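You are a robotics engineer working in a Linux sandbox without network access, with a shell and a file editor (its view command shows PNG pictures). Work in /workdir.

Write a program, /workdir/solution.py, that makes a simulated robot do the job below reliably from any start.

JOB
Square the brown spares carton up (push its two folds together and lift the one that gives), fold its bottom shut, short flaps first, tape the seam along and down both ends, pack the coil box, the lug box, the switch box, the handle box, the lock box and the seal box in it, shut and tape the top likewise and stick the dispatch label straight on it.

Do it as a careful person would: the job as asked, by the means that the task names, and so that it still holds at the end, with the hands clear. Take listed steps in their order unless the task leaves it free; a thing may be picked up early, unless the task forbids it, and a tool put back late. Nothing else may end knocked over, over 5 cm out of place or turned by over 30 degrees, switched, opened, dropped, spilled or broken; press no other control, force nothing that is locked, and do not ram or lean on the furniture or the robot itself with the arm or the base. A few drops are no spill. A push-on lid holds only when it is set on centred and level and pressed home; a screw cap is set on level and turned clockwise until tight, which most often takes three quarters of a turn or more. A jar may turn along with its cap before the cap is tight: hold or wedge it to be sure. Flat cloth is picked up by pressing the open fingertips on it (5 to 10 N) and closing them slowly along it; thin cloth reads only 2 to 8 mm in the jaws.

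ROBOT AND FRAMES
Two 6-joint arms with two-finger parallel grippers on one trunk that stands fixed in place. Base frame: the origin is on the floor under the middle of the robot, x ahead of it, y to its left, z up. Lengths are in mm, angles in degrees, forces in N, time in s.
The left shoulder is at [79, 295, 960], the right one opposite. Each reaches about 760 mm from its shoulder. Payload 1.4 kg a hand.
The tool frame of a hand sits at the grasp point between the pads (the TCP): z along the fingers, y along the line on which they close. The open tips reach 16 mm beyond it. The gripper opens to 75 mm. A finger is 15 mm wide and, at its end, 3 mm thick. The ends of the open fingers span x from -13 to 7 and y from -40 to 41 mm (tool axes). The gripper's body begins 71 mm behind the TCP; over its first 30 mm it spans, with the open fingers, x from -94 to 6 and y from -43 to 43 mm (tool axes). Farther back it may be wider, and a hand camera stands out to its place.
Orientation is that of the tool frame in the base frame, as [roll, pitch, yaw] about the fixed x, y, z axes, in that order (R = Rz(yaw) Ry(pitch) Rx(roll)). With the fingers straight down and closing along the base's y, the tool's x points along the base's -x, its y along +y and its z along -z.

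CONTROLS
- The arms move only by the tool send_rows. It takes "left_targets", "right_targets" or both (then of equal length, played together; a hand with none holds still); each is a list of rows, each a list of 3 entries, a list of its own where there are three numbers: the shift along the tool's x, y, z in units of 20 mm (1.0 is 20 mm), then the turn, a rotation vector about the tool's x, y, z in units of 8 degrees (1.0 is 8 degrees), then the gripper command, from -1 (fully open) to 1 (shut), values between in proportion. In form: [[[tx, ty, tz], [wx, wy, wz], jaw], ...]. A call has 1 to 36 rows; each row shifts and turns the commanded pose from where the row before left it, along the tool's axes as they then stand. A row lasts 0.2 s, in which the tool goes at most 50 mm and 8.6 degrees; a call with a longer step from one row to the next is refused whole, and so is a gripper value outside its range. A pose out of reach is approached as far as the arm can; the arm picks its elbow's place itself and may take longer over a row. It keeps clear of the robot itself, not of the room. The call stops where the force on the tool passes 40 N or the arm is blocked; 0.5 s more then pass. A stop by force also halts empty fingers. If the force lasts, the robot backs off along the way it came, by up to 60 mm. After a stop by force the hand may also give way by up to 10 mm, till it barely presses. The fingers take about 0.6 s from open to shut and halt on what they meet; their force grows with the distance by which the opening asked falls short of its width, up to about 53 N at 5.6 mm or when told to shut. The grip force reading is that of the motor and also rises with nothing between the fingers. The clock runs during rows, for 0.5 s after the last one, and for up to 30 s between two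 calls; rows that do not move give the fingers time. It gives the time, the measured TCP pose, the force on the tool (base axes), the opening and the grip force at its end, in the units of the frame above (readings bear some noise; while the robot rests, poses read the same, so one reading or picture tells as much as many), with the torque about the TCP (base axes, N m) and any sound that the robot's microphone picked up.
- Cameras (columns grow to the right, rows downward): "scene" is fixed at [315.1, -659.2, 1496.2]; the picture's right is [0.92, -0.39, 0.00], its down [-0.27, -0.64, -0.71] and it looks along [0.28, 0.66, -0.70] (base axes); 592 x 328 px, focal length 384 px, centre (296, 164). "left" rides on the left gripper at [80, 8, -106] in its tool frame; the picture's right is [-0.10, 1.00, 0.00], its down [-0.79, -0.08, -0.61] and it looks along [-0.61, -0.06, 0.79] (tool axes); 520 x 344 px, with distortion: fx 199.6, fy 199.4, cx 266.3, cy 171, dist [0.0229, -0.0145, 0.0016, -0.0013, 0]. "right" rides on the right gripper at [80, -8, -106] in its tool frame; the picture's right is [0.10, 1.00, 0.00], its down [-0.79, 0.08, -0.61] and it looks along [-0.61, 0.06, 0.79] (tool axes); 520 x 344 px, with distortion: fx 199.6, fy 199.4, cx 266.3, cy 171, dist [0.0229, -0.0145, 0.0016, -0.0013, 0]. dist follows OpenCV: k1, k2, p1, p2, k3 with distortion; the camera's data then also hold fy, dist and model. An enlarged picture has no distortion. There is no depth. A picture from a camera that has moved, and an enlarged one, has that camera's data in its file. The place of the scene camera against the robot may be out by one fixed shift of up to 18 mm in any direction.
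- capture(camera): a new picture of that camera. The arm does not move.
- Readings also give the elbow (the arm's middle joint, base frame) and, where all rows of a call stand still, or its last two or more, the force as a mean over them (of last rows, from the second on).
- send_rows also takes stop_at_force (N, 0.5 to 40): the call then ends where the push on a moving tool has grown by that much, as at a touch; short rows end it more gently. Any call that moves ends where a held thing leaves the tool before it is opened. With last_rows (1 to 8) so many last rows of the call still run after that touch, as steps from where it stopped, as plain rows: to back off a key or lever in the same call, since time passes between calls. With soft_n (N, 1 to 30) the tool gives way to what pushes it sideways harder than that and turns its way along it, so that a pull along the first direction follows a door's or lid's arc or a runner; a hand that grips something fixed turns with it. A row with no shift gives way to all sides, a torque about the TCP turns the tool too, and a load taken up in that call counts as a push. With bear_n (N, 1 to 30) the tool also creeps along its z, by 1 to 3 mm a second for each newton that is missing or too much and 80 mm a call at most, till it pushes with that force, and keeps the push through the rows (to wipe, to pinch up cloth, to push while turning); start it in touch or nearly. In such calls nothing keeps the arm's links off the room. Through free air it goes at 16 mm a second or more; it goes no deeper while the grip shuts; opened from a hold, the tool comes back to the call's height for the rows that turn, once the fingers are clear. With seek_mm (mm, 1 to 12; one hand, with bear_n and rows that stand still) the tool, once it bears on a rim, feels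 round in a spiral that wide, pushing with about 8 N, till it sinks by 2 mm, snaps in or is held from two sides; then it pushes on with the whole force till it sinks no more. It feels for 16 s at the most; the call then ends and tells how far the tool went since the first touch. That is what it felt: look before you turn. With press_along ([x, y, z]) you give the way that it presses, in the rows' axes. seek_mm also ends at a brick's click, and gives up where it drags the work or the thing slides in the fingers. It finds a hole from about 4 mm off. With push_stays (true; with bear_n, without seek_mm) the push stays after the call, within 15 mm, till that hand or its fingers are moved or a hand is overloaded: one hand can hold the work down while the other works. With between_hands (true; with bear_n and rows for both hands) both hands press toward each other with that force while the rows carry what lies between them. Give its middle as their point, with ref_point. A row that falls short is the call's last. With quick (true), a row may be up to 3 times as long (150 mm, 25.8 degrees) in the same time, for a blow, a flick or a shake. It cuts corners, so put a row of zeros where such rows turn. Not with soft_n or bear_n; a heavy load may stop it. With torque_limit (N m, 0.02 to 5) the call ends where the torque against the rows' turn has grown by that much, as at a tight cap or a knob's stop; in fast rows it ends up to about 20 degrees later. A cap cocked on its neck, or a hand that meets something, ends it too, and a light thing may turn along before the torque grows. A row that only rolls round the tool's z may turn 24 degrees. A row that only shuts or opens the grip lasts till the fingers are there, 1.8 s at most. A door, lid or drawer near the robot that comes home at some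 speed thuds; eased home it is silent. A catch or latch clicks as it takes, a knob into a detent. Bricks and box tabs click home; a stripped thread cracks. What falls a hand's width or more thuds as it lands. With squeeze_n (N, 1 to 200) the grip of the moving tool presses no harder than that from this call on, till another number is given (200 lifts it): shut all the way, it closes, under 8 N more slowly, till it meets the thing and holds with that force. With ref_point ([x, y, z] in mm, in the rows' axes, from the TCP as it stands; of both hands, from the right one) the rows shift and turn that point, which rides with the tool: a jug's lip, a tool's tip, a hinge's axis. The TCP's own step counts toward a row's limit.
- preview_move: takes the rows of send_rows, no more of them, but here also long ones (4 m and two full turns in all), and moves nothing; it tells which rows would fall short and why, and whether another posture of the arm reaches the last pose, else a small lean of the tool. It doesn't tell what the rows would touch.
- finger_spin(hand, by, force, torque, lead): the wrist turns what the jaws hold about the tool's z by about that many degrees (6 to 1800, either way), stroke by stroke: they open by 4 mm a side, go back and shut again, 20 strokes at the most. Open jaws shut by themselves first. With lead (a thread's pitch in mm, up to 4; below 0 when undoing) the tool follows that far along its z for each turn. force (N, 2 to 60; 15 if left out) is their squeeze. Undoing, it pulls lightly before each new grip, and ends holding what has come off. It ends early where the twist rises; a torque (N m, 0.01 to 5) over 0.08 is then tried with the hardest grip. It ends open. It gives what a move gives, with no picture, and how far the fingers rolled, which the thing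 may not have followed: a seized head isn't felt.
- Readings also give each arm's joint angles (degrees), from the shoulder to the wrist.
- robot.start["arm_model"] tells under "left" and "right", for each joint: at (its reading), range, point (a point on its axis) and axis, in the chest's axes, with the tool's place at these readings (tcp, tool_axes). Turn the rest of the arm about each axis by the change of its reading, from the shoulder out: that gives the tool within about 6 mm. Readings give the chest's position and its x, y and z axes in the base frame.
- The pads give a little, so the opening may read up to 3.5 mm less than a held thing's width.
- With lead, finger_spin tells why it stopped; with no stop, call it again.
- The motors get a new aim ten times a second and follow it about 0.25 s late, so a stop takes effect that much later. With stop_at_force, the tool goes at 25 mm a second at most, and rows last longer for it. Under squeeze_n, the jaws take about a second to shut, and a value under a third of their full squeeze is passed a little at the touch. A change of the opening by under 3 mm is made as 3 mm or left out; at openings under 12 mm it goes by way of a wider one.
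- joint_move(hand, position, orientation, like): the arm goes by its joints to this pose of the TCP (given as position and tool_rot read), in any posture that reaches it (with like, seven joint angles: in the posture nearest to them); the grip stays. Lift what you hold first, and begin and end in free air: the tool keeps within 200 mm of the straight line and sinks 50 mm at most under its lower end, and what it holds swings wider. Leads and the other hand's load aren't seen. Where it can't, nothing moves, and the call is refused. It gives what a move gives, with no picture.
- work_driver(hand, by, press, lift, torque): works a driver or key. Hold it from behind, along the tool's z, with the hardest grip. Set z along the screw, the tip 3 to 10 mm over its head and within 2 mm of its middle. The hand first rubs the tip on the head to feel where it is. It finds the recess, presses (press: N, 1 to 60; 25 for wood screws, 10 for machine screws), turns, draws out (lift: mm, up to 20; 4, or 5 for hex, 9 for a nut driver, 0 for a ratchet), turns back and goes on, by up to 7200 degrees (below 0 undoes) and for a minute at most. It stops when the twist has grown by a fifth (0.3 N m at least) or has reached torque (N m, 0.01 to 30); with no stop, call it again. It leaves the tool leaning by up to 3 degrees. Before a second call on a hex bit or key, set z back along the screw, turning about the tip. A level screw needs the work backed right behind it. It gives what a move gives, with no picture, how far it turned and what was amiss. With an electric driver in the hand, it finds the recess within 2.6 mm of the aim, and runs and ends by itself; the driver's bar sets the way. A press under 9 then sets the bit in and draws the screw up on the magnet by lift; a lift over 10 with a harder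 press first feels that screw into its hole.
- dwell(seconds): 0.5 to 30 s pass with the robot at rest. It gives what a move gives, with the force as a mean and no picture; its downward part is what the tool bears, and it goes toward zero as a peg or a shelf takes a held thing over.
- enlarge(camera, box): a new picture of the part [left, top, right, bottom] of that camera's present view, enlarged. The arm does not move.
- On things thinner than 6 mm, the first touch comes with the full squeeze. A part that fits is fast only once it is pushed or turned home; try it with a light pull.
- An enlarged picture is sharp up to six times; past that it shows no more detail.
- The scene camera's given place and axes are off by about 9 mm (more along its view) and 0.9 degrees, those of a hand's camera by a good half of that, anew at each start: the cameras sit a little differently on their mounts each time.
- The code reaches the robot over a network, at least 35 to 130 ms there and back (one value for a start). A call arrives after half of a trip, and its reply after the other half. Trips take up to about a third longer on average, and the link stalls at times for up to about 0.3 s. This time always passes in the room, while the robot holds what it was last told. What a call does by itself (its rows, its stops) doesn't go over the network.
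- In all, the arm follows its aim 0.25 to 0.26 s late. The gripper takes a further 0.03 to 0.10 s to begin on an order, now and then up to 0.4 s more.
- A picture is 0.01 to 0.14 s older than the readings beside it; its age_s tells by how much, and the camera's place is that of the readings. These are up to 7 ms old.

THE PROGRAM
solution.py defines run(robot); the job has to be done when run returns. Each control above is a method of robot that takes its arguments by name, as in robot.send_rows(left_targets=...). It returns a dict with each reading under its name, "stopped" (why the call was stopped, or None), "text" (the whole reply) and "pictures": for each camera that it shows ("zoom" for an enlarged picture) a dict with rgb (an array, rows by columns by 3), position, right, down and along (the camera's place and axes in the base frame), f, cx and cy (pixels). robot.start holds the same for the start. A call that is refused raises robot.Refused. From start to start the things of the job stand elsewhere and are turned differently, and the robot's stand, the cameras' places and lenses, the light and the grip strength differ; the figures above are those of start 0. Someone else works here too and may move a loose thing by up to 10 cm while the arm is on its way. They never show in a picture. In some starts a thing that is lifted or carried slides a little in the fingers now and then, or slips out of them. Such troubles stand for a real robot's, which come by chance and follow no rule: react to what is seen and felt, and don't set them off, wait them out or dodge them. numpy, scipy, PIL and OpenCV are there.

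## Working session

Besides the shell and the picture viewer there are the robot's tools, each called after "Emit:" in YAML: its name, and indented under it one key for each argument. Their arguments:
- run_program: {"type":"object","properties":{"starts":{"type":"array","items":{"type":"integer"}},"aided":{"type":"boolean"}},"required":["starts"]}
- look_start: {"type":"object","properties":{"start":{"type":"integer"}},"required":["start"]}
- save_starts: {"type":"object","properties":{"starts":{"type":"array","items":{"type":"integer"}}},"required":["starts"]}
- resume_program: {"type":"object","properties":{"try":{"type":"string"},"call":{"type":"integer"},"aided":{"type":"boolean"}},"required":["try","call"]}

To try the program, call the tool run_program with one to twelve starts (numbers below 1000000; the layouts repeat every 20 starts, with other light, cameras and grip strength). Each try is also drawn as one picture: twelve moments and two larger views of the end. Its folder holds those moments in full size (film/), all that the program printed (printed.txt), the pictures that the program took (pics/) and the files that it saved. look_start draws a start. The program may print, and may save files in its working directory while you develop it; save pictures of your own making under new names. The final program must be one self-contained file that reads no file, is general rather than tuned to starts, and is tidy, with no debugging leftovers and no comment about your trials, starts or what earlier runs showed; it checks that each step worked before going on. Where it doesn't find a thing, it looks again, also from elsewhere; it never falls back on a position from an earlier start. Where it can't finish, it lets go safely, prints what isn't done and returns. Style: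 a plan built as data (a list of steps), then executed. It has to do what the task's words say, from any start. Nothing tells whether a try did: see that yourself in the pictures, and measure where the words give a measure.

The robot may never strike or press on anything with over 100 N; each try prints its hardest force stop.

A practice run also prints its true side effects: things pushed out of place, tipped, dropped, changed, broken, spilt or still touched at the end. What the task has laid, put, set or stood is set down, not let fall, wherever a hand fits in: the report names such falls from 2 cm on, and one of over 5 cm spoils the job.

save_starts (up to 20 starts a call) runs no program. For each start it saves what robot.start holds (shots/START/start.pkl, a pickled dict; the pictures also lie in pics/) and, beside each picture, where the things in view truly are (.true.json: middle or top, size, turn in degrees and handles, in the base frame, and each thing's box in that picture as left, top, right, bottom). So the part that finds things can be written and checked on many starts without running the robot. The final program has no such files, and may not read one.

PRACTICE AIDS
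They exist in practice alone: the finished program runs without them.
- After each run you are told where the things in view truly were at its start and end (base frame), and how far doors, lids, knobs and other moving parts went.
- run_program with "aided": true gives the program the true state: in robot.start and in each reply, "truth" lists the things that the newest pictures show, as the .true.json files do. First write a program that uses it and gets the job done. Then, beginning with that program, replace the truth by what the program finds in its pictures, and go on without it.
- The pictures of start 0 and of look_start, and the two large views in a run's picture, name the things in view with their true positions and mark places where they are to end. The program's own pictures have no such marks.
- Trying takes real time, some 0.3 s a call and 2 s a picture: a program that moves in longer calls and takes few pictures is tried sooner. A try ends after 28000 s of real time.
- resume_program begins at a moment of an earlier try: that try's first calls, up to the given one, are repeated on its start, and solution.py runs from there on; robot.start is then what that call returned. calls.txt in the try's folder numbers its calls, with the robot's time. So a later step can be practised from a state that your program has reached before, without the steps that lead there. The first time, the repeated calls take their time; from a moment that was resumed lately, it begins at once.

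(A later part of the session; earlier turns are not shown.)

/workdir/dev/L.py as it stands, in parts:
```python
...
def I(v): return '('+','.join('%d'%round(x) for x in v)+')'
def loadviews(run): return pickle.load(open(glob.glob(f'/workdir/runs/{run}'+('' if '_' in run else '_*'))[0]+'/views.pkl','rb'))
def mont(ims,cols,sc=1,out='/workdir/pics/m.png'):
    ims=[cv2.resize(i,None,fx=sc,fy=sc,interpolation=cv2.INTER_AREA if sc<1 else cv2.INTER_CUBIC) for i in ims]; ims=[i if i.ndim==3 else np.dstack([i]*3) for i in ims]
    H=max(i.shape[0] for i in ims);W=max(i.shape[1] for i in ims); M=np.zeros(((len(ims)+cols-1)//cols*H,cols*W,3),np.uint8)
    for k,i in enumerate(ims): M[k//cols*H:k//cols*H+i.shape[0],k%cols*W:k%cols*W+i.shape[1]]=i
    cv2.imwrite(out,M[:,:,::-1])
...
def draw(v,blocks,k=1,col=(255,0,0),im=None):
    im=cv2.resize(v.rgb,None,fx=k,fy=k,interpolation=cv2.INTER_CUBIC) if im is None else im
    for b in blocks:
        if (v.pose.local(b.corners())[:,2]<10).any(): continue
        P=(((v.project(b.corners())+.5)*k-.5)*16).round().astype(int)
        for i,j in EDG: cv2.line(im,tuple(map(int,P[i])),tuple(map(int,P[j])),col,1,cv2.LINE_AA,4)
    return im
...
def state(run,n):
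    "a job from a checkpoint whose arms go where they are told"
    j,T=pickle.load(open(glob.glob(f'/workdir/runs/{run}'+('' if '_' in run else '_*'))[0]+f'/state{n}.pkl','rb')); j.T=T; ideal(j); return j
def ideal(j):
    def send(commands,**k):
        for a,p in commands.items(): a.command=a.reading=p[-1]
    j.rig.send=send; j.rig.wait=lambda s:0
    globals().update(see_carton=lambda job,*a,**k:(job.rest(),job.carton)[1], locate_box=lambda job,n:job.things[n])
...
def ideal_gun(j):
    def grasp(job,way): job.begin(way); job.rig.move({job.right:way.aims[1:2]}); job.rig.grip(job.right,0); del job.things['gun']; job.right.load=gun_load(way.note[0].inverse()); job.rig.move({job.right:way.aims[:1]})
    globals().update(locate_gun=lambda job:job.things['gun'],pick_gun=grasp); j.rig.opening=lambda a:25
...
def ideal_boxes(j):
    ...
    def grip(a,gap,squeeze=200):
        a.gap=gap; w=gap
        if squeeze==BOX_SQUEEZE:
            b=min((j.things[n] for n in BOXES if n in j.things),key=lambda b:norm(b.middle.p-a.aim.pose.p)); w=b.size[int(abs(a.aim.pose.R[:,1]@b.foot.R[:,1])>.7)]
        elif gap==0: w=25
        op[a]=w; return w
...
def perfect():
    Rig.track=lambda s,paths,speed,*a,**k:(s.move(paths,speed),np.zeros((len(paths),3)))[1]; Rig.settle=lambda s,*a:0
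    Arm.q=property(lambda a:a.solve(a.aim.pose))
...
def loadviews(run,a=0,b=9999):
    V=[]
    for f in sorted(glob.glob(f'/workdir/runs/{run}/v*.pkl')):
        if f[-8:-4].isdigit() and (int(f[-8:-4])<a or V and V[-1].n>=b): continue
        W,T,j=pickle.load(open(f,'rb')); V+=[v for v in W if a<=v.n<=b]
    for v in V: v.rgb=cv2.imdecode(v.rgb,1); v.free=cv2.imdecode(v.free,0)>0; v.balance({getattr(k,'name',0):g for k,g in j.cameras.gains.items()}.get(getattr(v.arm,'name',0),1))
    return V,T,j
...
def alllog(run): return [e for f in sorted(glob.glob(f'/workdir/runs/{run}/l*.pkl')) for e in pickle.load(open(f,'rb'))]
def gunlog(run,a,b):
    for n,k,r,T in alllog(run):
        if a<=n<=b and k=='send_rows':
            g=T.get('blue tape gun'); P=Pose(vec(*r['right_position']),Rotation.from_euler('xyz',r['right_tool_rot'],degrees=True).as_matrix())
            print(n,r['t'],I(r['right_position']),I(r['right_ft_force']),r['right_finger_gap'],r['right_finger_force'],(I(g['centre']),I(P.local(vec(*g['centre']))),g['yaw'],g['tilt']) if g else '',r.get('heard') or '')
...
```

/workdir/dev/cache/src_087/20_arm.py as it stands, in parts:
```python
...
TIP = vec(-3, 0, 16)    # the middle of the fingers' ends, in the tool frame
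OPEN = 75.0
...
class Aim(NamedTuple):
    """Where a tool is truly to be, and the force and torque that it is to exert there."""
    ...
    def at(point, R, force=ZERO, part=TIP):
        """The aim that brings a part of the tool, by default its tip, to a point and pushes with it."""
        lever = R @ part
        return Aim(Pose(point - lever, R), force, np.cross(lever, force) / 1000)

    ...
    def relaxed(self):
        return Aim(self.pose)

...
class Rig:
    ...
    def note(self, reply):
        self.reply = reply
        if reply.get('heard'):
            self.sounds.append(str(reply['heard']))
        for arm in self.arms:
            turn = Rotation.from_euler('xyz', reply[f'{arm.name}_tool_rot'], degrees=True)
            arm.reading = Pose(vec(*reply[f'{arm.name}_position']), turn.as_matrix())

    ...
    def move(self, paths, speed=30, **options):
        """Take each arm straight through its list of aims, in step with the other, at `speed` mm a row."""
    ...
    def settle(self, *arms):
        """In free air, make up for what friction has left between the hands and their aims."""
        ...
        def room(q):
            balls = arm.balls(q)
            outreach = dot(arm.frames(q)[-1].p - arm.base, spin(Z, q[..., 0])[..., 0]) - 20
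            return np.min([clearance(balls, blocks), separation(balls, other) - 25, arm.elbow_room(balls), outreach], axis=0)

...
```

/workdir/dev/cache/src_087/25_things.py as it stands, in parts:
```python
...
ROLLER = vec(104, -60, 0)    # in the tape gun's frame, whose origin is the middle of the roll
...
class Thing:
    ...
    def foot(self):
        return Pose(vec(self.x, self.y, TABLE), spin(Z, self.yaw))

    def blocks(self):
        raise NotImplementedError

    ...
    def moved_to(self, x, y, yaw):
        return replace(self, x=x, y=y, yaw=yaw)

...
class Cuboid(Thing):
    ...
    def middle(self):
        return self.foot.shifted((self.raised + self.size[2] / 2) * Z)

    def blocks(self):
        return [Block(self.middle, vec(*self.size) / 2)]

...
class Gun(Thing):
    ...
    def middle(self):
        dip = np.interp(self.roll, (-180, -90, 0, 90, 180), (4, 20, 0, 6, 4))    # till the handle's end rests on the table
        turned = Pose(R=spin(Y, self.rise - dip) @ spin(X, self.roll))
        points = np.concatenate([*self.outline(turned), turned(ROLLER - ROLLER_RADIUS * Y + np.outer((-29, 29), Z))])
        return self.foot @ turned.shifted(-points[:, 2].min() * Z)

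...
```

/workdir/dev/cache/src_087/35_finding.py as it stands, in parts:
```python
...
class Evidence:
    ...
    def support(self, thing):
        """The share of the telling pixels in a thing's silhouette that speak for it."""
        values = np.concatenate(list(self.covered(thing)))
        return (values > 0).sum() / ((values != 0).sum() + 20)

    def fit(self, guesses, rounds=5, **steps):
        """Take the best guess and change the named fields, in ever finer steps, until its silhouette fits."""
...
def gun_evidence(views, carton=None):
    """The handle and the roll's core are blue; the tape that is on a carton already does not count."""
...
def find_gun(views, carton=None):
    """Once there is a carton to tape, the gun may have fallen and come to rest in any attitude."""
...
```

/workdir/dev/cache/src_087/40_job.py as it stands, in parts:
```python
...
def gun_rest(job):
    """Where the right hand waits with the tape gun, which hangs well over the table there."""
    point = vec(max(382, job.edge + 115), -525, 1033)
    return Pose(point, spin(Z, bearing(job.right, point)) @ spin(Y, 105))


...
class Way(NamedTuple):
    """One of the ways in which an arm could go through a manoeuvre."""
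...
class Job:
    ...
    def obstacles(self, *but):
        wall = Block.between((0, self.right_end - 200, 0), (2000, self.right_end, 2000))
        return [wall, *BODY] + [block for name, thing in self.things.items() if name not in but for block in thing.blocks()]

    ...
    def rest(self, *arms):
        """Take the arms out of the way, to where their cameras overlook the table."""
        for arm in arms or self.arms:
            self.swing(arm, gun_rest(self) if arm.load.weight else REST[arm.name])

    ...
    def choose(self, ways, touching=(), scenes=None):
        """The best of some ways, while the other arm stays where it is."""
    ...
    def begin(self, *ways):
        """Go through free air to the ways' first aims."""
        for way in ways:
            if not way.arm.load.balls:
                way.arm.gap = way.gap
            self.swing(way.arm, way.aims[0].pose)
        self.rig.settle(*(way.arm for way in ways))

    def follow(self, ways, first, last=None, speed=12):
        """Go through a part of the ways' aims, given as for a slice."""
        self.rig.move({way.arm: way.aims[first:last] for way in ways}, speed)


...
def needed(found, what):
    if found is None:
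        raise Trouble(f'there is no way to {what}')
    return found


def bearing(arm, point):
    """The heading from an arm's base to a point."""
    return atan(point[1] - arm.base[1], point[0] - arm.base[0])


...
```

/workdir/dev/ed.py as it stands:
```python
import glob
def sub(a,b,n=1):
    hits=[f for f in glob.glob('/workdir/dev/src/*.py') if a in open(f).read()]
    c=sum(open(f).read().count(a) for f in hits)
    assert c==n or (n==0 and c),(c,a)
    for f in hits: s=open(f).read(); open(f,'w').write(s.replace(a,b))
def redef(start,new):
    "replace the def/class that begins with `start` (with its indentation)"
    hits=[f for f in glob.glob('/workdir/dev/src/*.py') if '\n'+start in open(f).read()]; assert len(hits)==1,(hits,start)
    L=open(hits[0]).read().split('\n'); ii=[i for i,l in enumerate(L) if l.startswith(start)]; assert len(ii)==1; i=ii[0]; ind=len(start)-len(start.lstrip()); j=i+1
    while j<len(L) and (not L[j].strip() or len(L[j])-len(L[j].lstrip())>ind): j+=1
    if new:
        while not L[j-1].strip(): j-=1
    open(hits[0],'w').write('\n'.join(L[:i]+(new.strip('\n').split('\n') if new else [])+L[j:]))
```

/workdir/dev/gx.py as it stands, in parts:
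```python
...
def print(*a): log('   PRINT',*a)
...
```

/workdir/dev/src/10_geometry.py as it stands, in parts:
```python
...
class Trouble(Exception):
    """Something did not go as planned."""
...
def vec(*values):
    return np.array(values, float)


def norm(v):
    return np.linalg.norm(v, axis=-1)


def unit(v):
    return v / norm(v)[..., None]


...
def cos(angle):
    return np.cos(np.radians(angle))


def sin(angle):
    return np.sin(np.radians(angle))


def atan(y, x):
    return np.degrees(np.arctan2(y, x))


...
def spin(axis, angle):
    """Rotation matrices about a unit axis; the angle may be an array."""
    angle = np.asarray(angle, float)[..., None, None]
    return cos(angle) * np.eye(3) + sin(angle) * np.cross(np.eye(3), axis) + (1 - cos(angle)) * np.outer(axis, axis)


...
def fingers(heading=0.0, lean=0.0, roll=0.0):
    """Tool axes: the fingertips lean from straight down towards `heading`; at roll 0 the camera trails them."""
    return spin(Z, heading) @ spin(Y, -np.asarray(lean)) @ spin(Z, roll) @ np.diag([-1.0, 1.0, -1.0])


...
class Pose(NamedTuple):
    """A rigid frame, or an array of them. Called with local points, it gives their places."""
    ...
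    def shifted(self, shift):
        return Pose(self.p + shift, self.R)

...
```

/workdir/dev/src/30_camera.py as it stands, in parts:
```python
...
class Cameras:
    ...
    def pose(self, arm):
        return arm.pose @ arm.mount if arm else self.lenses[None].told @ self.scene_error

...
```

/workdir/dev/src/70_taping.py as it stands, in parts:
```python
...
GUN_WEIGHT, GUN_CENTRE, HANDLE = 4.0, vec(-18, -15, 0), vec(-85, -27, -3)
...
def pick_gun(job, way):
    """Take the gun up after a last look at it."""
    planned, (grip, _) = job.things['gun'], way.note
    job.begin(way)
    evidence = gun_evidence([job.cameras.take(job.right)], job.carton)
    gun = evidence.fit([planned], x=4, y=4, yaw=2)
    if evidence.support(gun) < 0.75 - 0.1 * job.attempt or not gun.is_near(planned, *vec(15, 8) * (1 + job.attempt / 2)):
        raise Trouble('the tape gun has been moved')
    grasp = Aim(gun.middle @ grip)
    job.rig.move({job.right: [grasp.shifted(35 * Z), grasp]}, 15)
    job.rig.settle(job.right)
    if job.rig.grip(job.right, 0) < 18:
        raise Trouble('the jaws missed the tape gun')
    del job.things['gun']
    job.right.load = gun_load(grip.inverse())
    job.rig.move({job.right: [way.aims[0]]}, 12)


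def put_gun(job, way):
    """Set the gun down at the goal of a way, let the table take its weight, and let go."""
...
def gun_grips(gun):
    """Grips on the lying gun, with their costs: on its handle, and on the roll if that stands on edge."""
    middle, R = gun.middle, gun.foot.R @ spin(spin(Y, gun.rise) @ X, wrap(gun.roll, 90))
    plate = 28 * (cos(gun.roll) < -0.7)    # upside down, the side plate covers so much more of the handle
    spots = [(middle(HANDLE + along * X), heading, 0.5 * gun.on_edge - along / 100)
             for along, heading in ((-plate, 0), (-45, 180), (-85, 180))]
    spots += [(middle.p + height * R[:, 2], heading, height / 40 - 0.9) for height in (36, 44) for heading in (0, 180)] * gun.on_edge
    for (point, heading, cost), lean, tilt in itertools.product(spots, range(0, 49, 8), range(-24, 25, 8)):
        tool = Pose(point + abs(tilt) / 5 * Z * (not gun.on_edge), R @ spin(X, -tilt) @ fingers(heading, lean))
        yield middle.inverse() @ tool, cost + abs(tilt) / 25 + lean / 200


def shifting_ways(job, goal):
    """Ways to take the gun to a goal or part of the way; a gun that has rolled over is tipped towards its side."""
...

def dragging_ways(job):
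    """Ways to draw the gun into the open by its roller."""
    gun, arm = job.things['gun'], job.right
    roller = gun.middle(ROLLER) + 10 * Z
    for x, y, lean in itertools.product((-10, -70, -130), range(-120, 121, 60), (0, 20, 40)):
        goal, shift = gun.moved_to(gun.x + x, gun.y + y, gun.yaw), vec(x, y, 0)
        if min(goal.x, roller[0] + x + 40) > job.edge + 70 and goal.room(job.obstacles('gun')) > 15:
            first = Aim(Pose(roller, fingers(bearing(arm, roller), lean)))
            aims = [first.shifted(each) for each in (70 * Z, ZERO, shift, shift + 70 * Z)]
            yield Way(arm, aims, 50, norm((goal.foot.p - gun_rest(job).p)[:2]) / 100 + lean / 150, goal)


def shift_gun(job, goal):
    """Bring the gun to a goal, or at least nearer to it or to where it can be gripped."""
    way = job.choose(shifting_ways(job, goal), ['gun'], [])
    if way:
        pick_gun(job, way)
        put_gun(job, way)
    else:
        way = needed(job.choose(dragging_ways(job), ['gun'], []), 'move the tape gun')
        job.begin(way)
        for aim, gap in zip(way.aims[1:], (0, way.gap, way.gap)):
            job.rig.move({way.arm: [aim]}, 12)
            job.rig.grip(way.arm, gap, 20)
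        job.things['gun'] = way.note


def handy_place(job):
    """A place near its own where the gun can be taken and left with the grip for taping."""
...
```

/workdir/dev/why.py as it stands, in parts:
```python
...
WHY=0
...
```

```bash
cd /workdir/dev; N=22 W=175 ./sm 092; cat why.py
```

```text
# 092_start116
   EXC act Trouble('a place is out of reach of the right hand') #330 ['tape', 'track', 'move', '<genexpr>', 'command_for']
   seen (426,-144,-37) corner 92  (90,90,90,90) | true bb=90 fb=90 ft=1 lb=91 lw=90 rb=91 c(382,-201,866) -36 90
   NOT OK
== 13 tape the right end of the bottom AGAIN 1 #342
   NO WAY l  cost0.38 margin(40,48,57,57,57,57) q4 =99 table=212 own(121,86,46,46,46,46) sep=230
   NO WAY r (-8, 0) cost0.15 margin(10,11,11,11,11,4) q3 =99 table=233 own(129,110,108,134,134,153) sep=431
   EXC act Trouble('there is no way to tape the right end') #342 ['tape', 'needed']
   seen (426,-144,-37) corner 92  (90,90,90,90) | true bb=90 fb=90 ft=1 lb=91 lw=90 rb=91 c(382,-201,866) -36 90
   NOT OK
== 13 tape the right end of the bottom AGAIN 2 #351
   NO WAY l  cost0.38 margin(40,48,57,57,57,57) q4 =99 table=212 own(121,86,46,46,46,46) sep=230
   NO WAY r (-8, 0) cost0.15 margin(10,11,11,11,11,4) q3 =99 table=233 own(129,110,108,134,134,153) sep=431
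   EXC act Trouble('there is no way to tape the right end') #351 ['tape', 'needed']
   seen (426,-144,-37) corner 92  (90,90,90,90) | true bb=90 fb=90 ft=1 lb=91 lw=90 rb=91 c(382,-201,866) -36 90
   NOT OK
== 13 tape the right end of the bottom AGAIN 3 #360
   NO WAY l  cost0.38 margin(40,48,57,57,57,57) q4 =99 table=212 own(121,86,46,46,46,46) sep=230
   NO WAY r (-8, 0) cost0.15 margin(10,11,11,11,11,4) q3 =99 table=233 own(129,110,108,134,134,153) sep=431
   EXC act Trouble('there is no way to tape the right end') #360 ['tape', 'needed']
   seen (426,-144,-37) corner 92  (90,90,90,90) | true bb=90 fb=90 ft=1 lb=91 lw=90 rb=91 c(382,-201,866) -36 90
   NOT OK
FAILED
# 092_start117
   seen (424,-241,-84) corner 2 lying (0,0,0,0) | true lw=2 c(411,-163,742) -84 0
   NOT OK
== 2 slide the flat carton into reach AGAIN 1 #119
== 19 pack the coil box  #451
   EXC act Trouble('the box has met something on its way down') #503 ['pack', 'put_box']
   seen (396,-142,-90) corner 88  (0,0,0,0) | true ft=1 lw=87 c(467,-139,792) -90 90
   NOT OK
== 19 pack the coil box AGAIN 1 #524
== 25 pack the seal box  #799
   EXC act Trouble('the box has met something on its way down') #847 ['pack', 'put_box']
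   seen (392,-64,-90) corner 88  (0,0,0,0) | true lb=89 lt=-1 lw=87 rt=-1 c(465,-59,792) -89 90
   NOT OK
== 25 pack the seal box AGAIN 1 #865
== 30 tape the right half of the top  #987
   seen (424,-138,-35) corner 92  (90,90,90,90) | true bt=90 ft=90 lt=90 lw=87 rt=90 c(461,-70,792) -35 90
   NOT OK
== 30 tape the right half of the top AGAIN 1 #1017
== 33 tape the left end of the top  #1095
  !! 1114 1883.4 {'stopped': 'stopped in row 7 (right hand): the held thing left the tool; the commanded pose is now the measured one', 'heard': 'thud'}
   EXC done Trouble('stopped in row 7 (right hand): the held thing left the tool; the commanded pose is now the measured one') #1116 ['taped', 'see_carton', 'rest', 'swing', '
== 38 rub it down  #1256
FINISHED real 2851 s
# 092_start118
== 38 rub it down  #1096
FINISHED real 2429 s
# 092_start120
== 0 find everything  #0
   hands off #38 l(280,219,1078) e(-7,2,-1) F(0,0,0) g0 r(280,-223,1071) e(-8,-6,-9) F(0,0,0) g0 lw=2 c(493,-65,742) -75 0
== 2 slide the flat carton into reach  #44
   seen (446,-218,-91) corner 2 lying (0,0,0,0) | true rw=2 c(458,-143,742) -90 0
   NOT OK
== 2 slide the flat carton into reach AGAIN 1 #58
== 11 tape the right half of the bottom  #199
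  !! 219 454.7 {'stopped': 'stopped in row 14 (right hand): the held thing left the tool; the commanded pose is now the measured one', 'heard': 'snap, thud'}
   EXC done Trouble('stopped in row 14 (right hand): the held thing left the tool; the commanded pose is now the measured one') #221 ['taped', 'see_carton', 'rest', 'swing', '
== 25 pack the seal box  #726
  !! 744 1243.6 {'stopped': 'stopped in row 6 (left hand): the held thing left the tool; the commanded pose is now the measured one'}
   EXC act Trouble('stopped in row 6 (left hand): the held thing left the tool; the commanded pose is now the measured one') #746 ['pack', 'put_box', 'begin', 'swing', 'swing'
   seen (426,-66,-91) corner 89  (0,0,0,0) | true ft=1 lt=-1 lw=87 c(515,-66,792) -91 90
   NOT OK
== 35 put it back in its place  #995
  !! 1008 1719.4 {'stopped': 'stopped in row 4 (right hand): the held thing left the tool; the commanded pose is now the measured one'}
   EXC act Trouble('stopped in row 4 (right hand): the held thing left the tool; the commanded pose is now the measured one') #1010 ['return_gun', 'shift_gun', 'put_gun', 'mov
== 38 rub it down  #1057
FINISHED real 2492 s
# 092_start122
   seen (432,-136,-33) corner 92  (55,90,55,90) | true bb=90 bt=53 ft=53 lt=88 lw=87 rt=88 c(475,-68,792) -33 90
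   NOT OK
== 30 tape the right half of the top  #978
   EXC act Trouble('the jaws missed the tape gun') #995 ['tape', 'fetch_gun', 'shift_gun', 'pick_gun']
   seen (432,-136,-34) corner 92  (55,90,55,90) | true bt=53 ft=53 lt=88 lw=87 rt=88 c(475,-68,792) -33 90
   NOT OK
== 30 tape the right half of the top AGAIN 1 #1000
   NO WAY r  cost2.36 margin(-6,-6,-6,-6) q3 carton=25 table=56 own() sep=413
   EXC act Trouble('there is no way to move the tape gun') #1009 ['tape', 'fetch_gun', 'shift_gun', 'needed']
   seen (432,-136,-34) corner 92  (55,90,55,90) | true bt=53 ft=53 lt=88 lw=87 rt=88 c(475,-68,792) -33 90
   NOT OK
== 30 tape the right half of the top AGAIN 2 #1013
   NO WAY r  cost2.36 margin(-6,-6,-6,-6) q3 carton=26 table=56 own() sep=413
   EXC act Trouble('there is no way to move the tape gun') #1022 ['tape', 'fetch_gun', 'shift_gun', 'needed']
   seen (432,-136,-34) corner 92  (55,90,55,90) | true bt=53 ft=53 lt=88 lw=87 rt=88 c(475,-68,792) -33 90
   NOT OK
== 30 tape the right half of the top AGAIN 3 #1026
   NO WAY r  cost2.37 margin(-6,-6,-6,-6) q3 carton=24 table=56 own() sep=412
   EXC act Trouble('there is no way to move the tape gun') #1035 ['tape', 'fetch_gun', 'shift_gun', 'needed']
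   seen (432,-136,-33) corner 92  (55,90,55,90) | true bt=53 ft=53 lt=88 lw=87 rt=88 c(475,-68,792) -33 90
   NOT OK
FAILED
def why(j,w,touching=(),scenes=None):
    a=w.arm; q=w.joints(); B=a.balls(q,w.gap); b=a.balls(q,w.gap,Load())[:,FINGER_ENDS:]; m=np.minimum(q-JOINT_LOW,JOINT_HIGH-q); o=j.rig.other(a)
    near=min([(clearance(B,t.blocks()).min(),n) for n,t in j.things.items() if n not in touching]+[(99,'')])
    own=[clearance(x,s) for x,s in zip(b,scenes)] if scenes is not None else clearance(b,[k for n in touching for k in j.things[n].blocks()]) if touching else []
    return f'{a.name[0]} {w.note if type(w.note) is tuple and not isinstance(w.note[0],Pose) else ""} cost{w.cost:.2f} margin{I(m.min(1))} q{m.min(0).argmin()+1} {near[1]}={near[0]:.0f} table={clearance(b,[j.table]).min():.0f} own{I(own)} sep={separation(B,o.balls(o.q)).min():.0f}'
def _why(f):
    def g(j,ways,touching=(),scenes=None,**k):
        ways=list(ways); r=f(j,ways,touching,scenes,**k)
        if r is None and touching and ways:
            for a in j.arms:
                ws=[w for w in ways if w.arm is a]
                if ws: log('   NO WAY',why(j,max(ws,key=lambda w:j.rate(w,touching,scenes)),touching,scenes))
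        elif r is not None and WHY:
            for w in ([r] if isinstance(r,Way) else r): log('   way',why(j,w,touching,scenes))
        return r
    return g
WHY=0
Job.choose=_why(Job.choose); Job.choose_pair=_why(Job.choose_pair)
```

```bash
cd /workdir/dev; sed -n '/^== 29/,/AGAIN 2/p' ../runs/092_start122/log.txt | grep -v "tint\|PRINT\|reset" | cut -c1-170; cat > x_.py <<'E'
exec(open('L.py').read())
last=None
for n,k,r,T in alllog('092_start122'):
    g=T.get('blue tape gun')
    if n>880 and g and k=='send_rows' and (last is None or norm(vec(*g['centre'])-last)>8 or r['stopped']): last=g['centre']; print(n,I(r['right_position']),r['right_finger_gap'],I(last),g['yaw'],g['tilt'],g['handles'],(r['stopped'] or '')[:50])
E
python3 x_.py | tail -40
```

```text
== 29 fetch the tape gun again  #949
   seen (433,-138,-34) corner 89  (55,88,54,88) | true bt=53 ft=53 lt=88 lw=87 rt=88 c(475,-68,792) -33 90
   carton err (5,-3) in: co(4,-33,-5)2/(1,-34) lu(11,30,-3)0/(6,30) sw(-71,-32,-1)2/(-70,-31) ha(-69,28,-1)0/(-77,27) lo(80,-30,-1)1/(77,-29) se(82,30,-1)1/(79,30)
CHECKPOINT 966  MB 254 t 1534.0
== 30 tape the right half of the top  #966
  !! 970 1548.4 {'stopped': 'stopped in row 14 (right hand): the held thing left the tool; the commanded pose is now the measured one', 'heard': 'thud'}
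   EXC act Trouble('stopped in row 14 (right hand): the held thing left the tool; the commanded pose is now the measured one') #972 ['tape', 'begin', 'swing', 'swing', 's
   seen (432,-136,-33) corner 92  (55,90,55,90) | true bb=90 bt=53 ft=53 lt=88 lw=87 rt=88 c(475,-68,792) -33 90
   carton err (4,-2) in: co(4,-33,-5)2/(1,-34) lu(11,30,-3)0/(6,30) sw(-71,-32,-1)2/(-70,-31) ha(-69,28,-1)0/(-77,27) lo(80,-30,-1)1/(77,-29) se(82,30,-1)1/(79,30)
   NOT OK
== 30 tape the right half of the top  #978
   EXC act Trouble('the jaws missed the tape gun') #995 ['tape', 'fetch_gun', 'shift_gun', 'pick_gun']
   seen (432,-136,-34) corner 92  (55,90,55,90) | true bt=53 ft=53 lt=88 lw=87 rt=88 c(475,-68,792) -33 90
   carton err (4,-2) in: co(4,-33,-5)2/(1,-34) lu(10,30,-3)0/(6,30) sw(-71,-32,-1)2/(-70,-31) ha(-70,27,-1)0/(-77,27) lo(80,-30,-1)1/(77,-29) se(82,30,-1)1/(79,30)
   NOT OK
== 30 tape the right half of the top AGAIN 1 #1000
   NO WAY r  cost2.36 margin(-6,-6,-6,-6) q3 carton=25 table=56 own() sep=413
   EXC act Trouble('there is no way to move the tape gun') #1009 ['tape', 'fetch_gun', 'shift_gun', 'needed']
   seen (432,-136,-34) corner 92  (55,90,55,90) | true bt=53 ft=53 lt=88 lw=87 rt=88 c(475,-68,792) -33 90
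   carton err (4,-2) in: co(4,-33,-5)2/(1,-34) lu(10,30,-3)0/(6,30) sw(-71,-32,-1)2/(-70,-31) ha(-70,27,-1)0/(-77,27) lo(80,-30,-1)1/(77,-29) se(82,30,-1)1/(79,30)
   NOT OK
== 30 tape the right half of the top AGAIN 2 #1013
952 (472,-497,959) 0.0 (507,-598,769) 27.0 0 [[431.0, -656.0, 769.0]] 
964 (472,-640,831) 21.6 (508,-598,830) 27.0 1 [[433.0, -656.0, 831.0]] 
965 (476,-523,1032) 21.6 (459,-535,978) 60.0 90 [[467.0, -522.0, 1072.0]] 
970 (559,-297,1106) 0.0 (670,-484,789) 131.0 90 [[730.0, -555.0, 772.0]] stopped in row 14 (right hand): the held thing lef
995 (643,-451,821) 0.0 (735,-432,769) 98.0 0 [[765.0, -523.0, 769.0]] 
```

```bash
cd /workdir/dev; cat > x_.py <<'E'
exec(open('L.py').read())
gunlog('092_start122',986,996)
V,T,j=loadviews('092_start122',978,995); print([(v.n,v.arm and v.arm.name) for v in V])
g=find_gun(V[:5],j.carton); print(g, g.middle((-37.5,-9.5,0)), g.middle(HANDLE-46*X))
ev=gun_evidence(V[5:6],j.carton); g2=ev.fit([g],x=4,y=4,yaw=2); print(g2,ev.support(g2))
mont([draw(v,g.blocks()) for v in V[:6]],3,.9)
perfect(); ideal(j); j.things['gun']=g; j.rest()
w=j.choose(shifting_ways(j,handy_place(j)),['gun'],[]); print(w.cost,w.note[1],w.aims[1].pose.p,w.aims[1].pose.R.T, w.note[0].p)
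E
python3 x_.py
```

```text
988 1579.5 (639,-458,911) (-1,0,-1) 75.2 0.1 ('(670,-484,789)', '(23,-46,118)', 131.0, 90) 
989 1580.3 (645,-459,911) (-1,1,0) 75.2 0.1 ('(670,-484,789)', '(26,-51,113)', 131.0, 90) 
991 1582.3 (650,-456,877) (-8,2,13) 75.2 0.0 ('(670,-484,789)', '(11,-42,84)', 131.0, 90) 
992 1583.1 (650,-456,876) (-10,3,17) 74.8 0.0 ('(670,-484,789)', '(13,-41,83)', 131.0, 90) 
993 1583.8 (649,-456,876) (-10,3,16) 74.8 0.1 ('(670,-484,789)', '(12,-41,83)', 131.0, 90) 
994 1584.6 (649,-456,876) (-10,3,17) 74.8 0.0 ('(670,-484,789)', '(12,-41,83)', 131.0, 90) 
995 1586.2 (643,-451,821) (0,0,2) 0.0 42.4 ('(735,-432,769)', '(6,54,93)', 98.0, 0) 
996 1588.6 (619,-442,854) (-1,-1,-1) 0.0 42.6 ('(735,-432,769)', '(3,55,133)', 98.0, 0) 
[(978, 'right'), (980, 'right'), (982, 'right'), (984, 'right'), (986, 'right'), (987, None), (990, 'right')]
Gun(x=np.float64(638.75), y=np.float64(-460.5), yaw=np.float64(-230.25), roll=-90, rise=0) [ 663.4 -490.1  789.2] [ 725.7 -560.3  773.7]
Gun(x=np.float64(638.5), y=np.float64(-460.25), yaw=np.float64(-226.25), roll=-90, rise=0) 0.9474981513433571
   way r  cost0.46 margin(15,15,15,15,15) q6 =99 table=48 own() sep=469
   way r  cost7.92 margin(34,44,25,25,25) q6 =99 table=110 own() sep=466
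7.92 Gun(x=np.float64(570.5), y=np.float64(-530.4), yaw=np.float64(-291.3), roll=-90, rise=0) [ 638.8 -460.5  837.1] [[-0.4  0.8 -0.5]
 [ 0.7  0.6  0.4]
 [ 0.6 -0.2 -0.8]] [ 15.  -41.3   0. ]
```

View /workdir/pics/m.png

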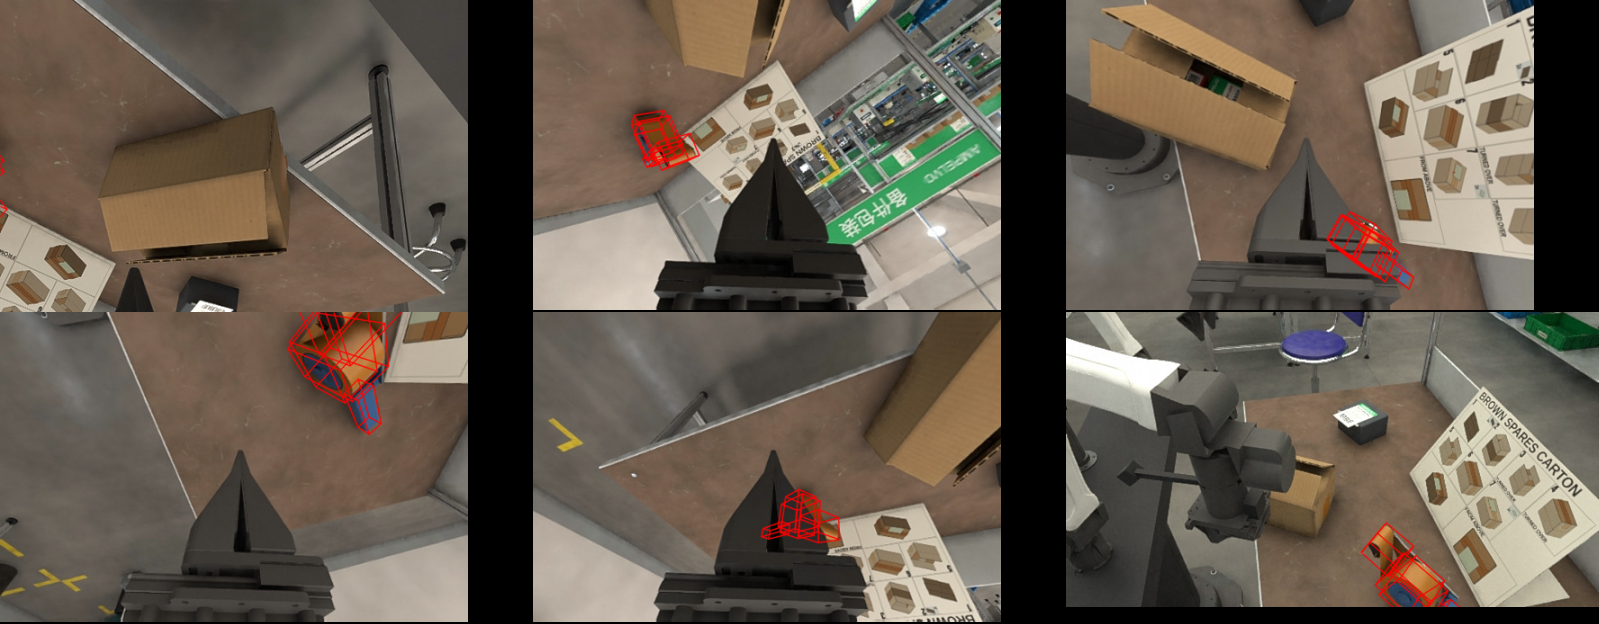

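```bash
cd /workdir/dev; cat > y_.py <<'E'
from ed import *
redef("def dragging_ways(", '''def dragging_holds(job):
    """Approaches to a hold that will do to drag the gun: around its roller, or with a finger under the roll's rim."""
    gun = job.things['gun']
    roller = gun.middle(ROLLER) + 10 * Z
    for lean in (0, 20, 40):
        hold = Aim(Pose(roller, fingers(bearing(job.right, roller), lean)))
        yield Way(job.right, [hold.shifted(70 * Z), hold], 50, 1 + lean / 150)
    for angle, roll in itertools.product(() if gun.on_edge else range(50, 131, 20), (-90, 90)):
        inward = unit(gun.middle.R @ vec(-cos(angle), -sin(angle), 0) * (1, 1, 0))
        R = fingers(atan(inward[1], inward[0]), 76, roll)
        lower_tip = TIP - np.sign(R[2, 1]) * (OPEN / 2 + 3) * Y
        course = ((90, 60, 0), (90, 0, 0), (80, 0, 3), (36, 0, 3))    # from the roll's axis, over the table, force
        yield Way(job.right, [Aim.at(gun.foot.p - out * inward + up * Z, R, -force * Z, lower_tip)
                              for out, up, force in course], OPEN, abs(angle - 100) / 100)


def dragging_ways(job):
    """Ways to draw the gun into the open."""
    gun, holds = job.things['gun'], list(dragging_holds(job))
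    for x, y in itertools.product(range(-10, -191, -60), range(-120, 121, 60)):
        goal = gun.moved_to(gun.x + x, gun.y + y, gun.yaw)
        if min(goal.x, goal.middle(ROLLER)[0] + 40) > job.edge + 70 and goal.room(job.obstacles('gun')) > 15:
            detour = norm((goal.foot.p - gun_rest(job).p)[:2]) / 100
            for hold in holds:
                leaving = [aim.relaxed().shifted(vec(x, y, 0)) for aim in hold.aims[::-1]]
                yield hold._replace(aims=hold.aims + leaving, cost=hold.cost + detour, note=goal)


def drag_gun(job):
    way = needed(job.choose(dragging_ways(job), ['gun'], []), 'move the tape gun')
    held = len(way.aims) // 2
    job.begin(way)
    job.follow([way], 1, held, 8)
    job.rig.grip(way.arm, 0, 25)
    job.follow([way], held, held + 1)
    job.things['gun'] = way.note
    job.rig.grip(way.arm, way.gap)
    job.follow([way], held + 1)
''')
redef("def shift_gun(", '''def shift_gun(job, goal):
    """Bring the gun to a goal, or at least nearer to it or to where it can be gripped."""
    way = job.choose(shifting_ways(job, goal), ['gun'], [])
    if way:
        pick_gun(job, way)
        put_gun(job, way)
    else:
        drag_gun(job)
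''')
sub("""        tool = Pose(point + abs(tilt) / 5 * Z * (not gun.on_edge), R @ spin(X, -tilt) @ fingers(heading, lean))
""","""        allowance = tilt / 3 * R[:, 1] if gun.on_edge else abs(tilt) / 5 * Z    # for the lower one of the fingertips
        tool = Pose(point + allowance, R @ spin(X, -tilt) @ fingers(heading, lean))
""")
sub("""    job.rig.settle(job.right)
    if job.rig.grip(job.right, 0) < 18:
""","""    job.rig.settle(job.right)
    if job.right.pose.p[2] > grasp.pose.p[2] + 9:
        job.rig.move({job.right: [way.aims[0]]}, 12)
        raise Trouble('a finger has come down on the tape gun')
    if job.rig.grip(job.right, 0) < 18:
""")
E
python3 y_.py; cat > x_.py <<'E'
exec(open('L.py').read())
print((spin(X,-24)@fingers(0,0))[:,2])
perfect(); j=state('088_start66',562); ideal_gun(j); ideal_boxes(j); WHY=1
for k in range(3):
    shift_gun(j,handy_place(j)); print(j.things['gun']); j.rest()
E
python3 x_.py;  python3 b.py go 088_start66:562:15 VERBOSE=1 TRIES=1
```

```text
[ 0.  -0.4 -0.9]
   way r  cost0.94 margin(16,16,16,16,16) q6 =99 table=48 own() sep=469
   way r  cost0.83 margin(29,22,24,32,17,13,12,22) q4 carton=45 table=4 own() sep=469
Gun(x=np.float64(536.25), y=np.float64(-530.0), yaw=np.float64(88.75), roll=0, rise=0)
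   way r  cost0.94 margin(16,16,16,16,16) q6 =99 table=48 own() sep=469
   way r  cost6.49 margin(16,26,9,9,9) q6 =99 table=50 own() sep=469
Gun(x=np.float64(520.0), y=np.float64(-595.0), yaw=np.float64(26.75), roll=0, rise=0)
   way r  cost0.94 margin(16,16,16,16,16) q6 =99 table=48 own() sep=469
   way r  cost5.16 margin(25,37,25,37,25) q4 =99 table=55 own() sep=469
Gun(x=np.float64(520.0), y=np.float64(-595.0), yaw=np.float64(26.75), roll=0, rise=0)
smoke ok send_rows
```

Emit:
resume_program:
  try: "088_start66"
  call: 562
  aided: true

```text
start 66: the program ran to its end; ended at 1245 s after 111 calls; force stops 0; side effects: none; picture: runs/093_start66/film.png
truly, at the start (base frame, mm): brown spares carton middle [520.0, -268.0, 742.0], turned -88.0 degrees; coil box middle [464.0, 77.0, 759.0], turned -10.0 degrees; brown spares carton inside top [476.0, -270.0, 818.0], turned -88.0 degrees; lug box middle [620.0, -49.0, 757.0], turned -61.0 degrees; switch box middle [547.0, 81.0, 755.0], turned 48.0 degrees; handle box middle [552.0, 213.0, 754.0], turned -30.0 degrees; lock box middle [514.0, -19.0, 753.0], turned -16.0 degrees; seal box middle [407.0, -3.0, 752.0], turned 99.0 degrees; dispatch label middle [695.0, 114.0, 815.0], turned -105.0 degrees; brown spares carton left bottom flap middle [434.0, -236.0, 748.0], turned to 0.0 degrees (shut 90.0, open 0.0); brown spares carton front bottom flap middle [431.0, -271.0, 742.0], turned to 0.0 degrees (shut 90.0, open 0.0); brown spares carton left wall middle [519.0, -233.0, 748.0], turned to 2.0 degrees (shut 90.0, open 0.0); brown spares carton back bottom flap middle [436.0, -421.0, 751.0], turned to 0.0 degrees (shut 90.0, open 0.0); brown spares carton right bottom flap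 middle [441.0, -456.0, 744.0], turned to -0.0 degrees (shut 90.0, open 0.0); brown spares carton back wall middle [525.0, -418.0, 751.0], turned to 178.0 degrees (shut 90.0, open 0.0); brown spares carton left top flap middle [604.0, -231.0, 748.0], turned to 0.0 degrees (shut 90.0, open 0.0)
truly, at the end (base frame, mm): brown spares carton middle [395.0, -207.0, 866.0], turned -32.0 degrees; coil box middle [430.0, 268.0, 759.0], turned -40.0 degrees; brown spares carton inside top [436.0, -142.0, 911.0], turned -32.0 degrees; lug box middle [601.0, 173.0, 757.0], turned -100.0 degrees; switch box middle [601.0, 295.0, 755.0], turned 60.0 degrees; handle box middle [552.0, 213.0, 754.0], turned -30.0 degrees; lock box middle [505.0, 143.0, 753.0], turned -80.0 degrees; seal box middle [427.0, 172.0, 752.0], turned 0.0 degrees; dispatch label middle [695.0, 114.0, 815.0], turned -105.0 degrees; brown spares carton front bottom flap middle [415.0, -175.0, 917.0], turned to 90.3 degrees (shut 90.0, open 0.0); brown spares carton left bottom flap middle [375.0, -106.0, 912.0], turned to 91.2 degrees (shut 90.0, open 0.0); brown spares carton left wall middle [344.0, -84.0, 866.0], turned to 87.4 degrees (shut 90.0, open 0.0); brown spares carton right bottom flap middle [502.0, -182.0, 913.0], turned to 90.1 degrees (shut 90.0, open 0.0); brown spares carton back bottom flap middle [462.0, -113.0, 917.0], turned to 90.3 degrees (shut 90.0, open 0.0); brown spares carton front top flap middle [395.0, -206.0, 778.0], turned to 1.5 degrees (shut 90.0, open 0.0); brown spares carton right wall middle [533.0, -203.0, 866.0], turned to 87.4 degrees (shut 90.0, open 0.0)
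truly, parts that move: brown spares carton left bottom flap turns from 90 (shut) to 0 (open) degrees: 0 at the start, 0 to 150.3 on the way, 91.2 at the end; brown spares carton front bottom flap turns from 90 (shut) to 0 (open) degrees: 0 at the start, -1.5 to 90.4 on the way, 90.3 at the end; brown spares carton left wall turns from 90 (shut) to 0 (open) degrees: 2 at the start, 2 to 101.5 on the way, 87.4 at the end; brown spares carton back bottom flap turns from 90 (shut) to 0 (open) degrees: 0 at the start, -1.5 to 90.3 on the way, 90.3 at the end; brown spares carton right bottom flap turns from 90 (shut) to 0 (open) degrees: -0 at the start, -0 to 145.2 on the way, 90.1 at the end; brown spares carton back wall turns from 90 (shut) to 0 (open) degrees: 178 at the start, 45 to 178 on the way, 92.6 at the end; brown spares carton left top flap turns from 90 (shut) to 0 (open) degrees: 0 at the start, 0 to 0 on the way, 0 at the end; brown spares carton right wall turns from 90 (shut) to 0 (open) degrees: 2 at the start, 2 to 135 on the way, 87.4 at the end
FAILED 14 tape the left end of the bottom
```

```bash
cd /workdir/dev; grep -v "move #\|tint" ../runs/093_start66/log.txt | cut -c1-175 | head -30; cat > x_.py <<'E'
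exec(open('L.py').read())
gunlog('093_start66',566,576)
last=None
for n,k,r,T in alllog('093_start66'):
    g=T.get('blue tape gun')
    if n>576 and g and k=='send_rows' and (last is None or norm(vec(*g['centre'])-last)>8 or r['stopped']): last=g['centre']; print(n,I(r['right_position']),r['right_finger_gap'],I(last),g['yaw'],g['tilt'],(r['stopped'] or '')[:50])
E
python3 x_.py | head -50
```

```text
== 14 tape the left end of the bottom  #562
  !! 572 1015.0 {'stopped': 'stopped in row 10 (right hand): the held thing left the tool; the commanded pose is now the measured one'}
   reset left  dt 0.9 moved (0,0,0) F (0,0,0) (0,0,0) 
   reset right  dt 0.8 moved (0,0,0) F (0,-1,-1) (0,0,1) 
   EXC act Trouble('stopped in row 10 (right hand): the held thing left the tool; the commanded pose is now the measured one') #574 ['tape', 'fetch_gun', 'shift_gun', 'drag_gu
   PRINT Trouble: stopped in row 10 (right hand): the held thing left the tool; the commanded pose is now the measured one
   seen (429,-142,-32) corner 89  (90,90,90,90) | true bb=90 fb=90 ft=1 lb=91 lw=87 rb=90 c(395,-207,866) -32 90
   NOT OK
== 14 tape the left end of the bottom  #588
   EXC act Trouble('the tape gun has slipped out of the jaws') #659 ['tape', 'see_held_gun']
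   PRINT Trouble: the tape gun has slipped out of the jaws
   seen (429,-142,-32) corner 89  (90,90,90,90) | true bb=90 fb=90 ft=1 lb=91 lw=87 rb=90 c(395,-207,866) -32 90
   NOT OK
FAILED
568 1004.7 (626,-413,874) (0,0,2) 75.1 0.2 ('(746,-450,769)', '(-29,-87,135)', 88.0, 0) 
569 1005.6 (623,-409,868) (0,0,0) 75.1 0.1 ('(746,-450,769)', '(-33,-81,138)', 88.0, 0) 
570 1009.8 (672,-414,806) (-10,0,8) 74.5 0.1 ('(752,-449,770)', '(-32,-22,86)', 90.0, 1) 
571 1012.3 (672,-413,795) (-3,-1,4) 49.7 23.0 ('(755,-448,769)', '(-31,-11,87)', 91.0, 0) 
572 1015.0 (577,-464,789) (0,1,0) 30.2 0.0 ('(703,-443,769)', '(24,8,126)', 124.0, 0) 
575 1018.7 (545,-463,829) (1,0,-2) 0.0 31.9 ('(703,-443,769)', '(24,-24,167)', 124.0, 0) 
576 1019.8 (544,-462,829) (0,0,0) 0.0 32.1 ('(703,-443,769)', '(23,-23,168)', 124.0, 0) 
591 (484,-514,956) 0.0 (703,-443,769) 124.0 0 
597 (621,-455,800) 0.0 (712,-437,769) 122.0 0 
609 (630,-433,785) 0.0 (727,-430,769) 115.0 0 
621 (646,-418,788) 0.0 (746,-425,769) 107.0 0 
633 (674,-428,807) 0.3 (753,-421,769) 101.0 1 
646 (678,-407,784) 0.0 (765,-415,769) 95.0 0 
```

```bash
cd /workdir/dev; cat > x_.py <<'E'
exec(open('L.py').read())
gunlog('093_start66',594,599); gunlog('093_start66',607,611); gunlog('093_start66',631,634)
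E
python3 x_.py | head -50; grep "move #\(57[0-2]\|59[5-8]\|60[7-9]\)" ../runs/093_start66/log.txt | cut -c1-140; ls ../runs/093_start66/film; grep -n "plate" cache/src_081/25_things.py
```

```text
594 1050.5 (582,-474,858) (-1,0,0) 74.8 0.1 ('(703,-443,769)', '(-32,-66,135)', 124.0, 0) 
595 1051.4 (581,-473,855) (1,0,1) 74.8 0.0 ('(703,-443,769)', '(-35,-62,135)', 124.0, 0) 
596 1055.4 (621,-458,797) (-4,-2,5) 74.5 0.1 ('(703,-443,769)', '(-28,-13,83)', 124.0, 0) 
597 1060.7 (621,-455,800) (-3,-2,2) 0.0 18.0 ('(712,-437,769)', '(-32,-16,91)', 122.0, 0) 
598 1065.1 (432,-563,782) (0,1,1) 0.0 18.9 ('(712,-437,769)', '(-56,61,296)', 122.0, 0) 
599 1066.7 (434,-565,788) (0,1,1) 74.8 0.0 ('(712,-437,769)', '(-53,51,298)', 122.0, 0) 
607 1083.7 (588,-464,856) (0,0,1) 74.8 0.1 ('(712,-437,769)', '(-34,-63,136)', 122.0, 0) 
608 1087.7 (630,-450,799) (-4,-3,5) 74.5 0.0 ('(712,-437,769)', '(-26,-15,83)', 122.0, 0) 
609 1093.0 (630,-433,785) (0,-1,0) 0.0 1.4 ('(727,-430,769)', '(-47,-1,86)', 115.0, 0) 
610 1097.4 (443,-552,776) (1,0,0) 0.0 1.3 ('(727,-430,769)', '(-50,66,298)', 115.0, 0) 
611 1099.2 (444,-553,792) (-1,2,2) 74.8 0.0 ('(727,-430,769)', '(-49,37,304)', 115.0, 0) 
631 1148.3 (633,-452,857) (-2,2,1) 75.1 0.0 ('(746,-425,769)', '(-38,-67,123)', 107.0, 0) 
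632 1152.4 (673,-436,798) (-4,-2,6) 74.8 0.1 ('(746,-425,769)', '(-30,-17,72)', 107.0, 0) 
633 1157.8 (674,-428,807) (-2,-2,6) 0.3 2.9 ('(753,-421,769)', '(-38,-29,74)', 101.0, 1) 
634 1162.4 (484,-535,776) (0,1,0) 0.0 0.1 ('(754,-420,769)', '(-74,58,279)', 101.0, 0) 
    move #570 l(285,218,1078) e(1,-1,0) F(0,0,1) g74 r(678,-413,781) e(-7,-4,-2) F(-10,0,8) g74 fb=90 ft=1 lb=91 lw=87 rb=90 c(395,-207,866)
    move #595 l(285,218,1076) e(1,-1,-3) F(-1,0,0) g74 r(584,-470,843) e(0,0,0) F(1,0,1) g74 fb=90 ft=1 rb=90 rw=87 c(395,-207,866) -32 90
    move #596 l(285,218,1076) e(1,-1,-3) F(0,0,0) g74 r(624,-455,783) e(-5,-16,0) F(-4,-2,5) g74 ft=1 lw=87 rb=90 c(395,-207,866) -32 90
    move #598 l(285,218,1076) e(1,-1,-3) F(0,0,0) g74 r(437,-557,782) e(-1,2,-1) F(0,1,1) g0 ft=1 lb=91 lw=87 rb=90 c(395,-207,866) -32 90
    move #607 l(285,218,1076) e(1,-1,-3) F(0,0,1) g74 r(592,-461,843) e(0,-1,0) F(0,0,1) g74 fb=90 ft=1 rb=90 rw=87 c(395,-207,866) -32 90
    move #608 l(285,218,1076) e(1,-1,-3) F(1,1,0) g74 r(634,-448,784) e(-4,-17,0) F(-4,-3,5) g74 ft=1 lw=87 rb=90 c(395,-207,866) -32 90
00_0s.png
01_39s.png
02_100s.png
03_148s.png
04_218s.png
05_341s.png
06_476s.png
07_739s.png
08_866s.png
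09_999s.png
10_1141s.png
11_1245s.png
```

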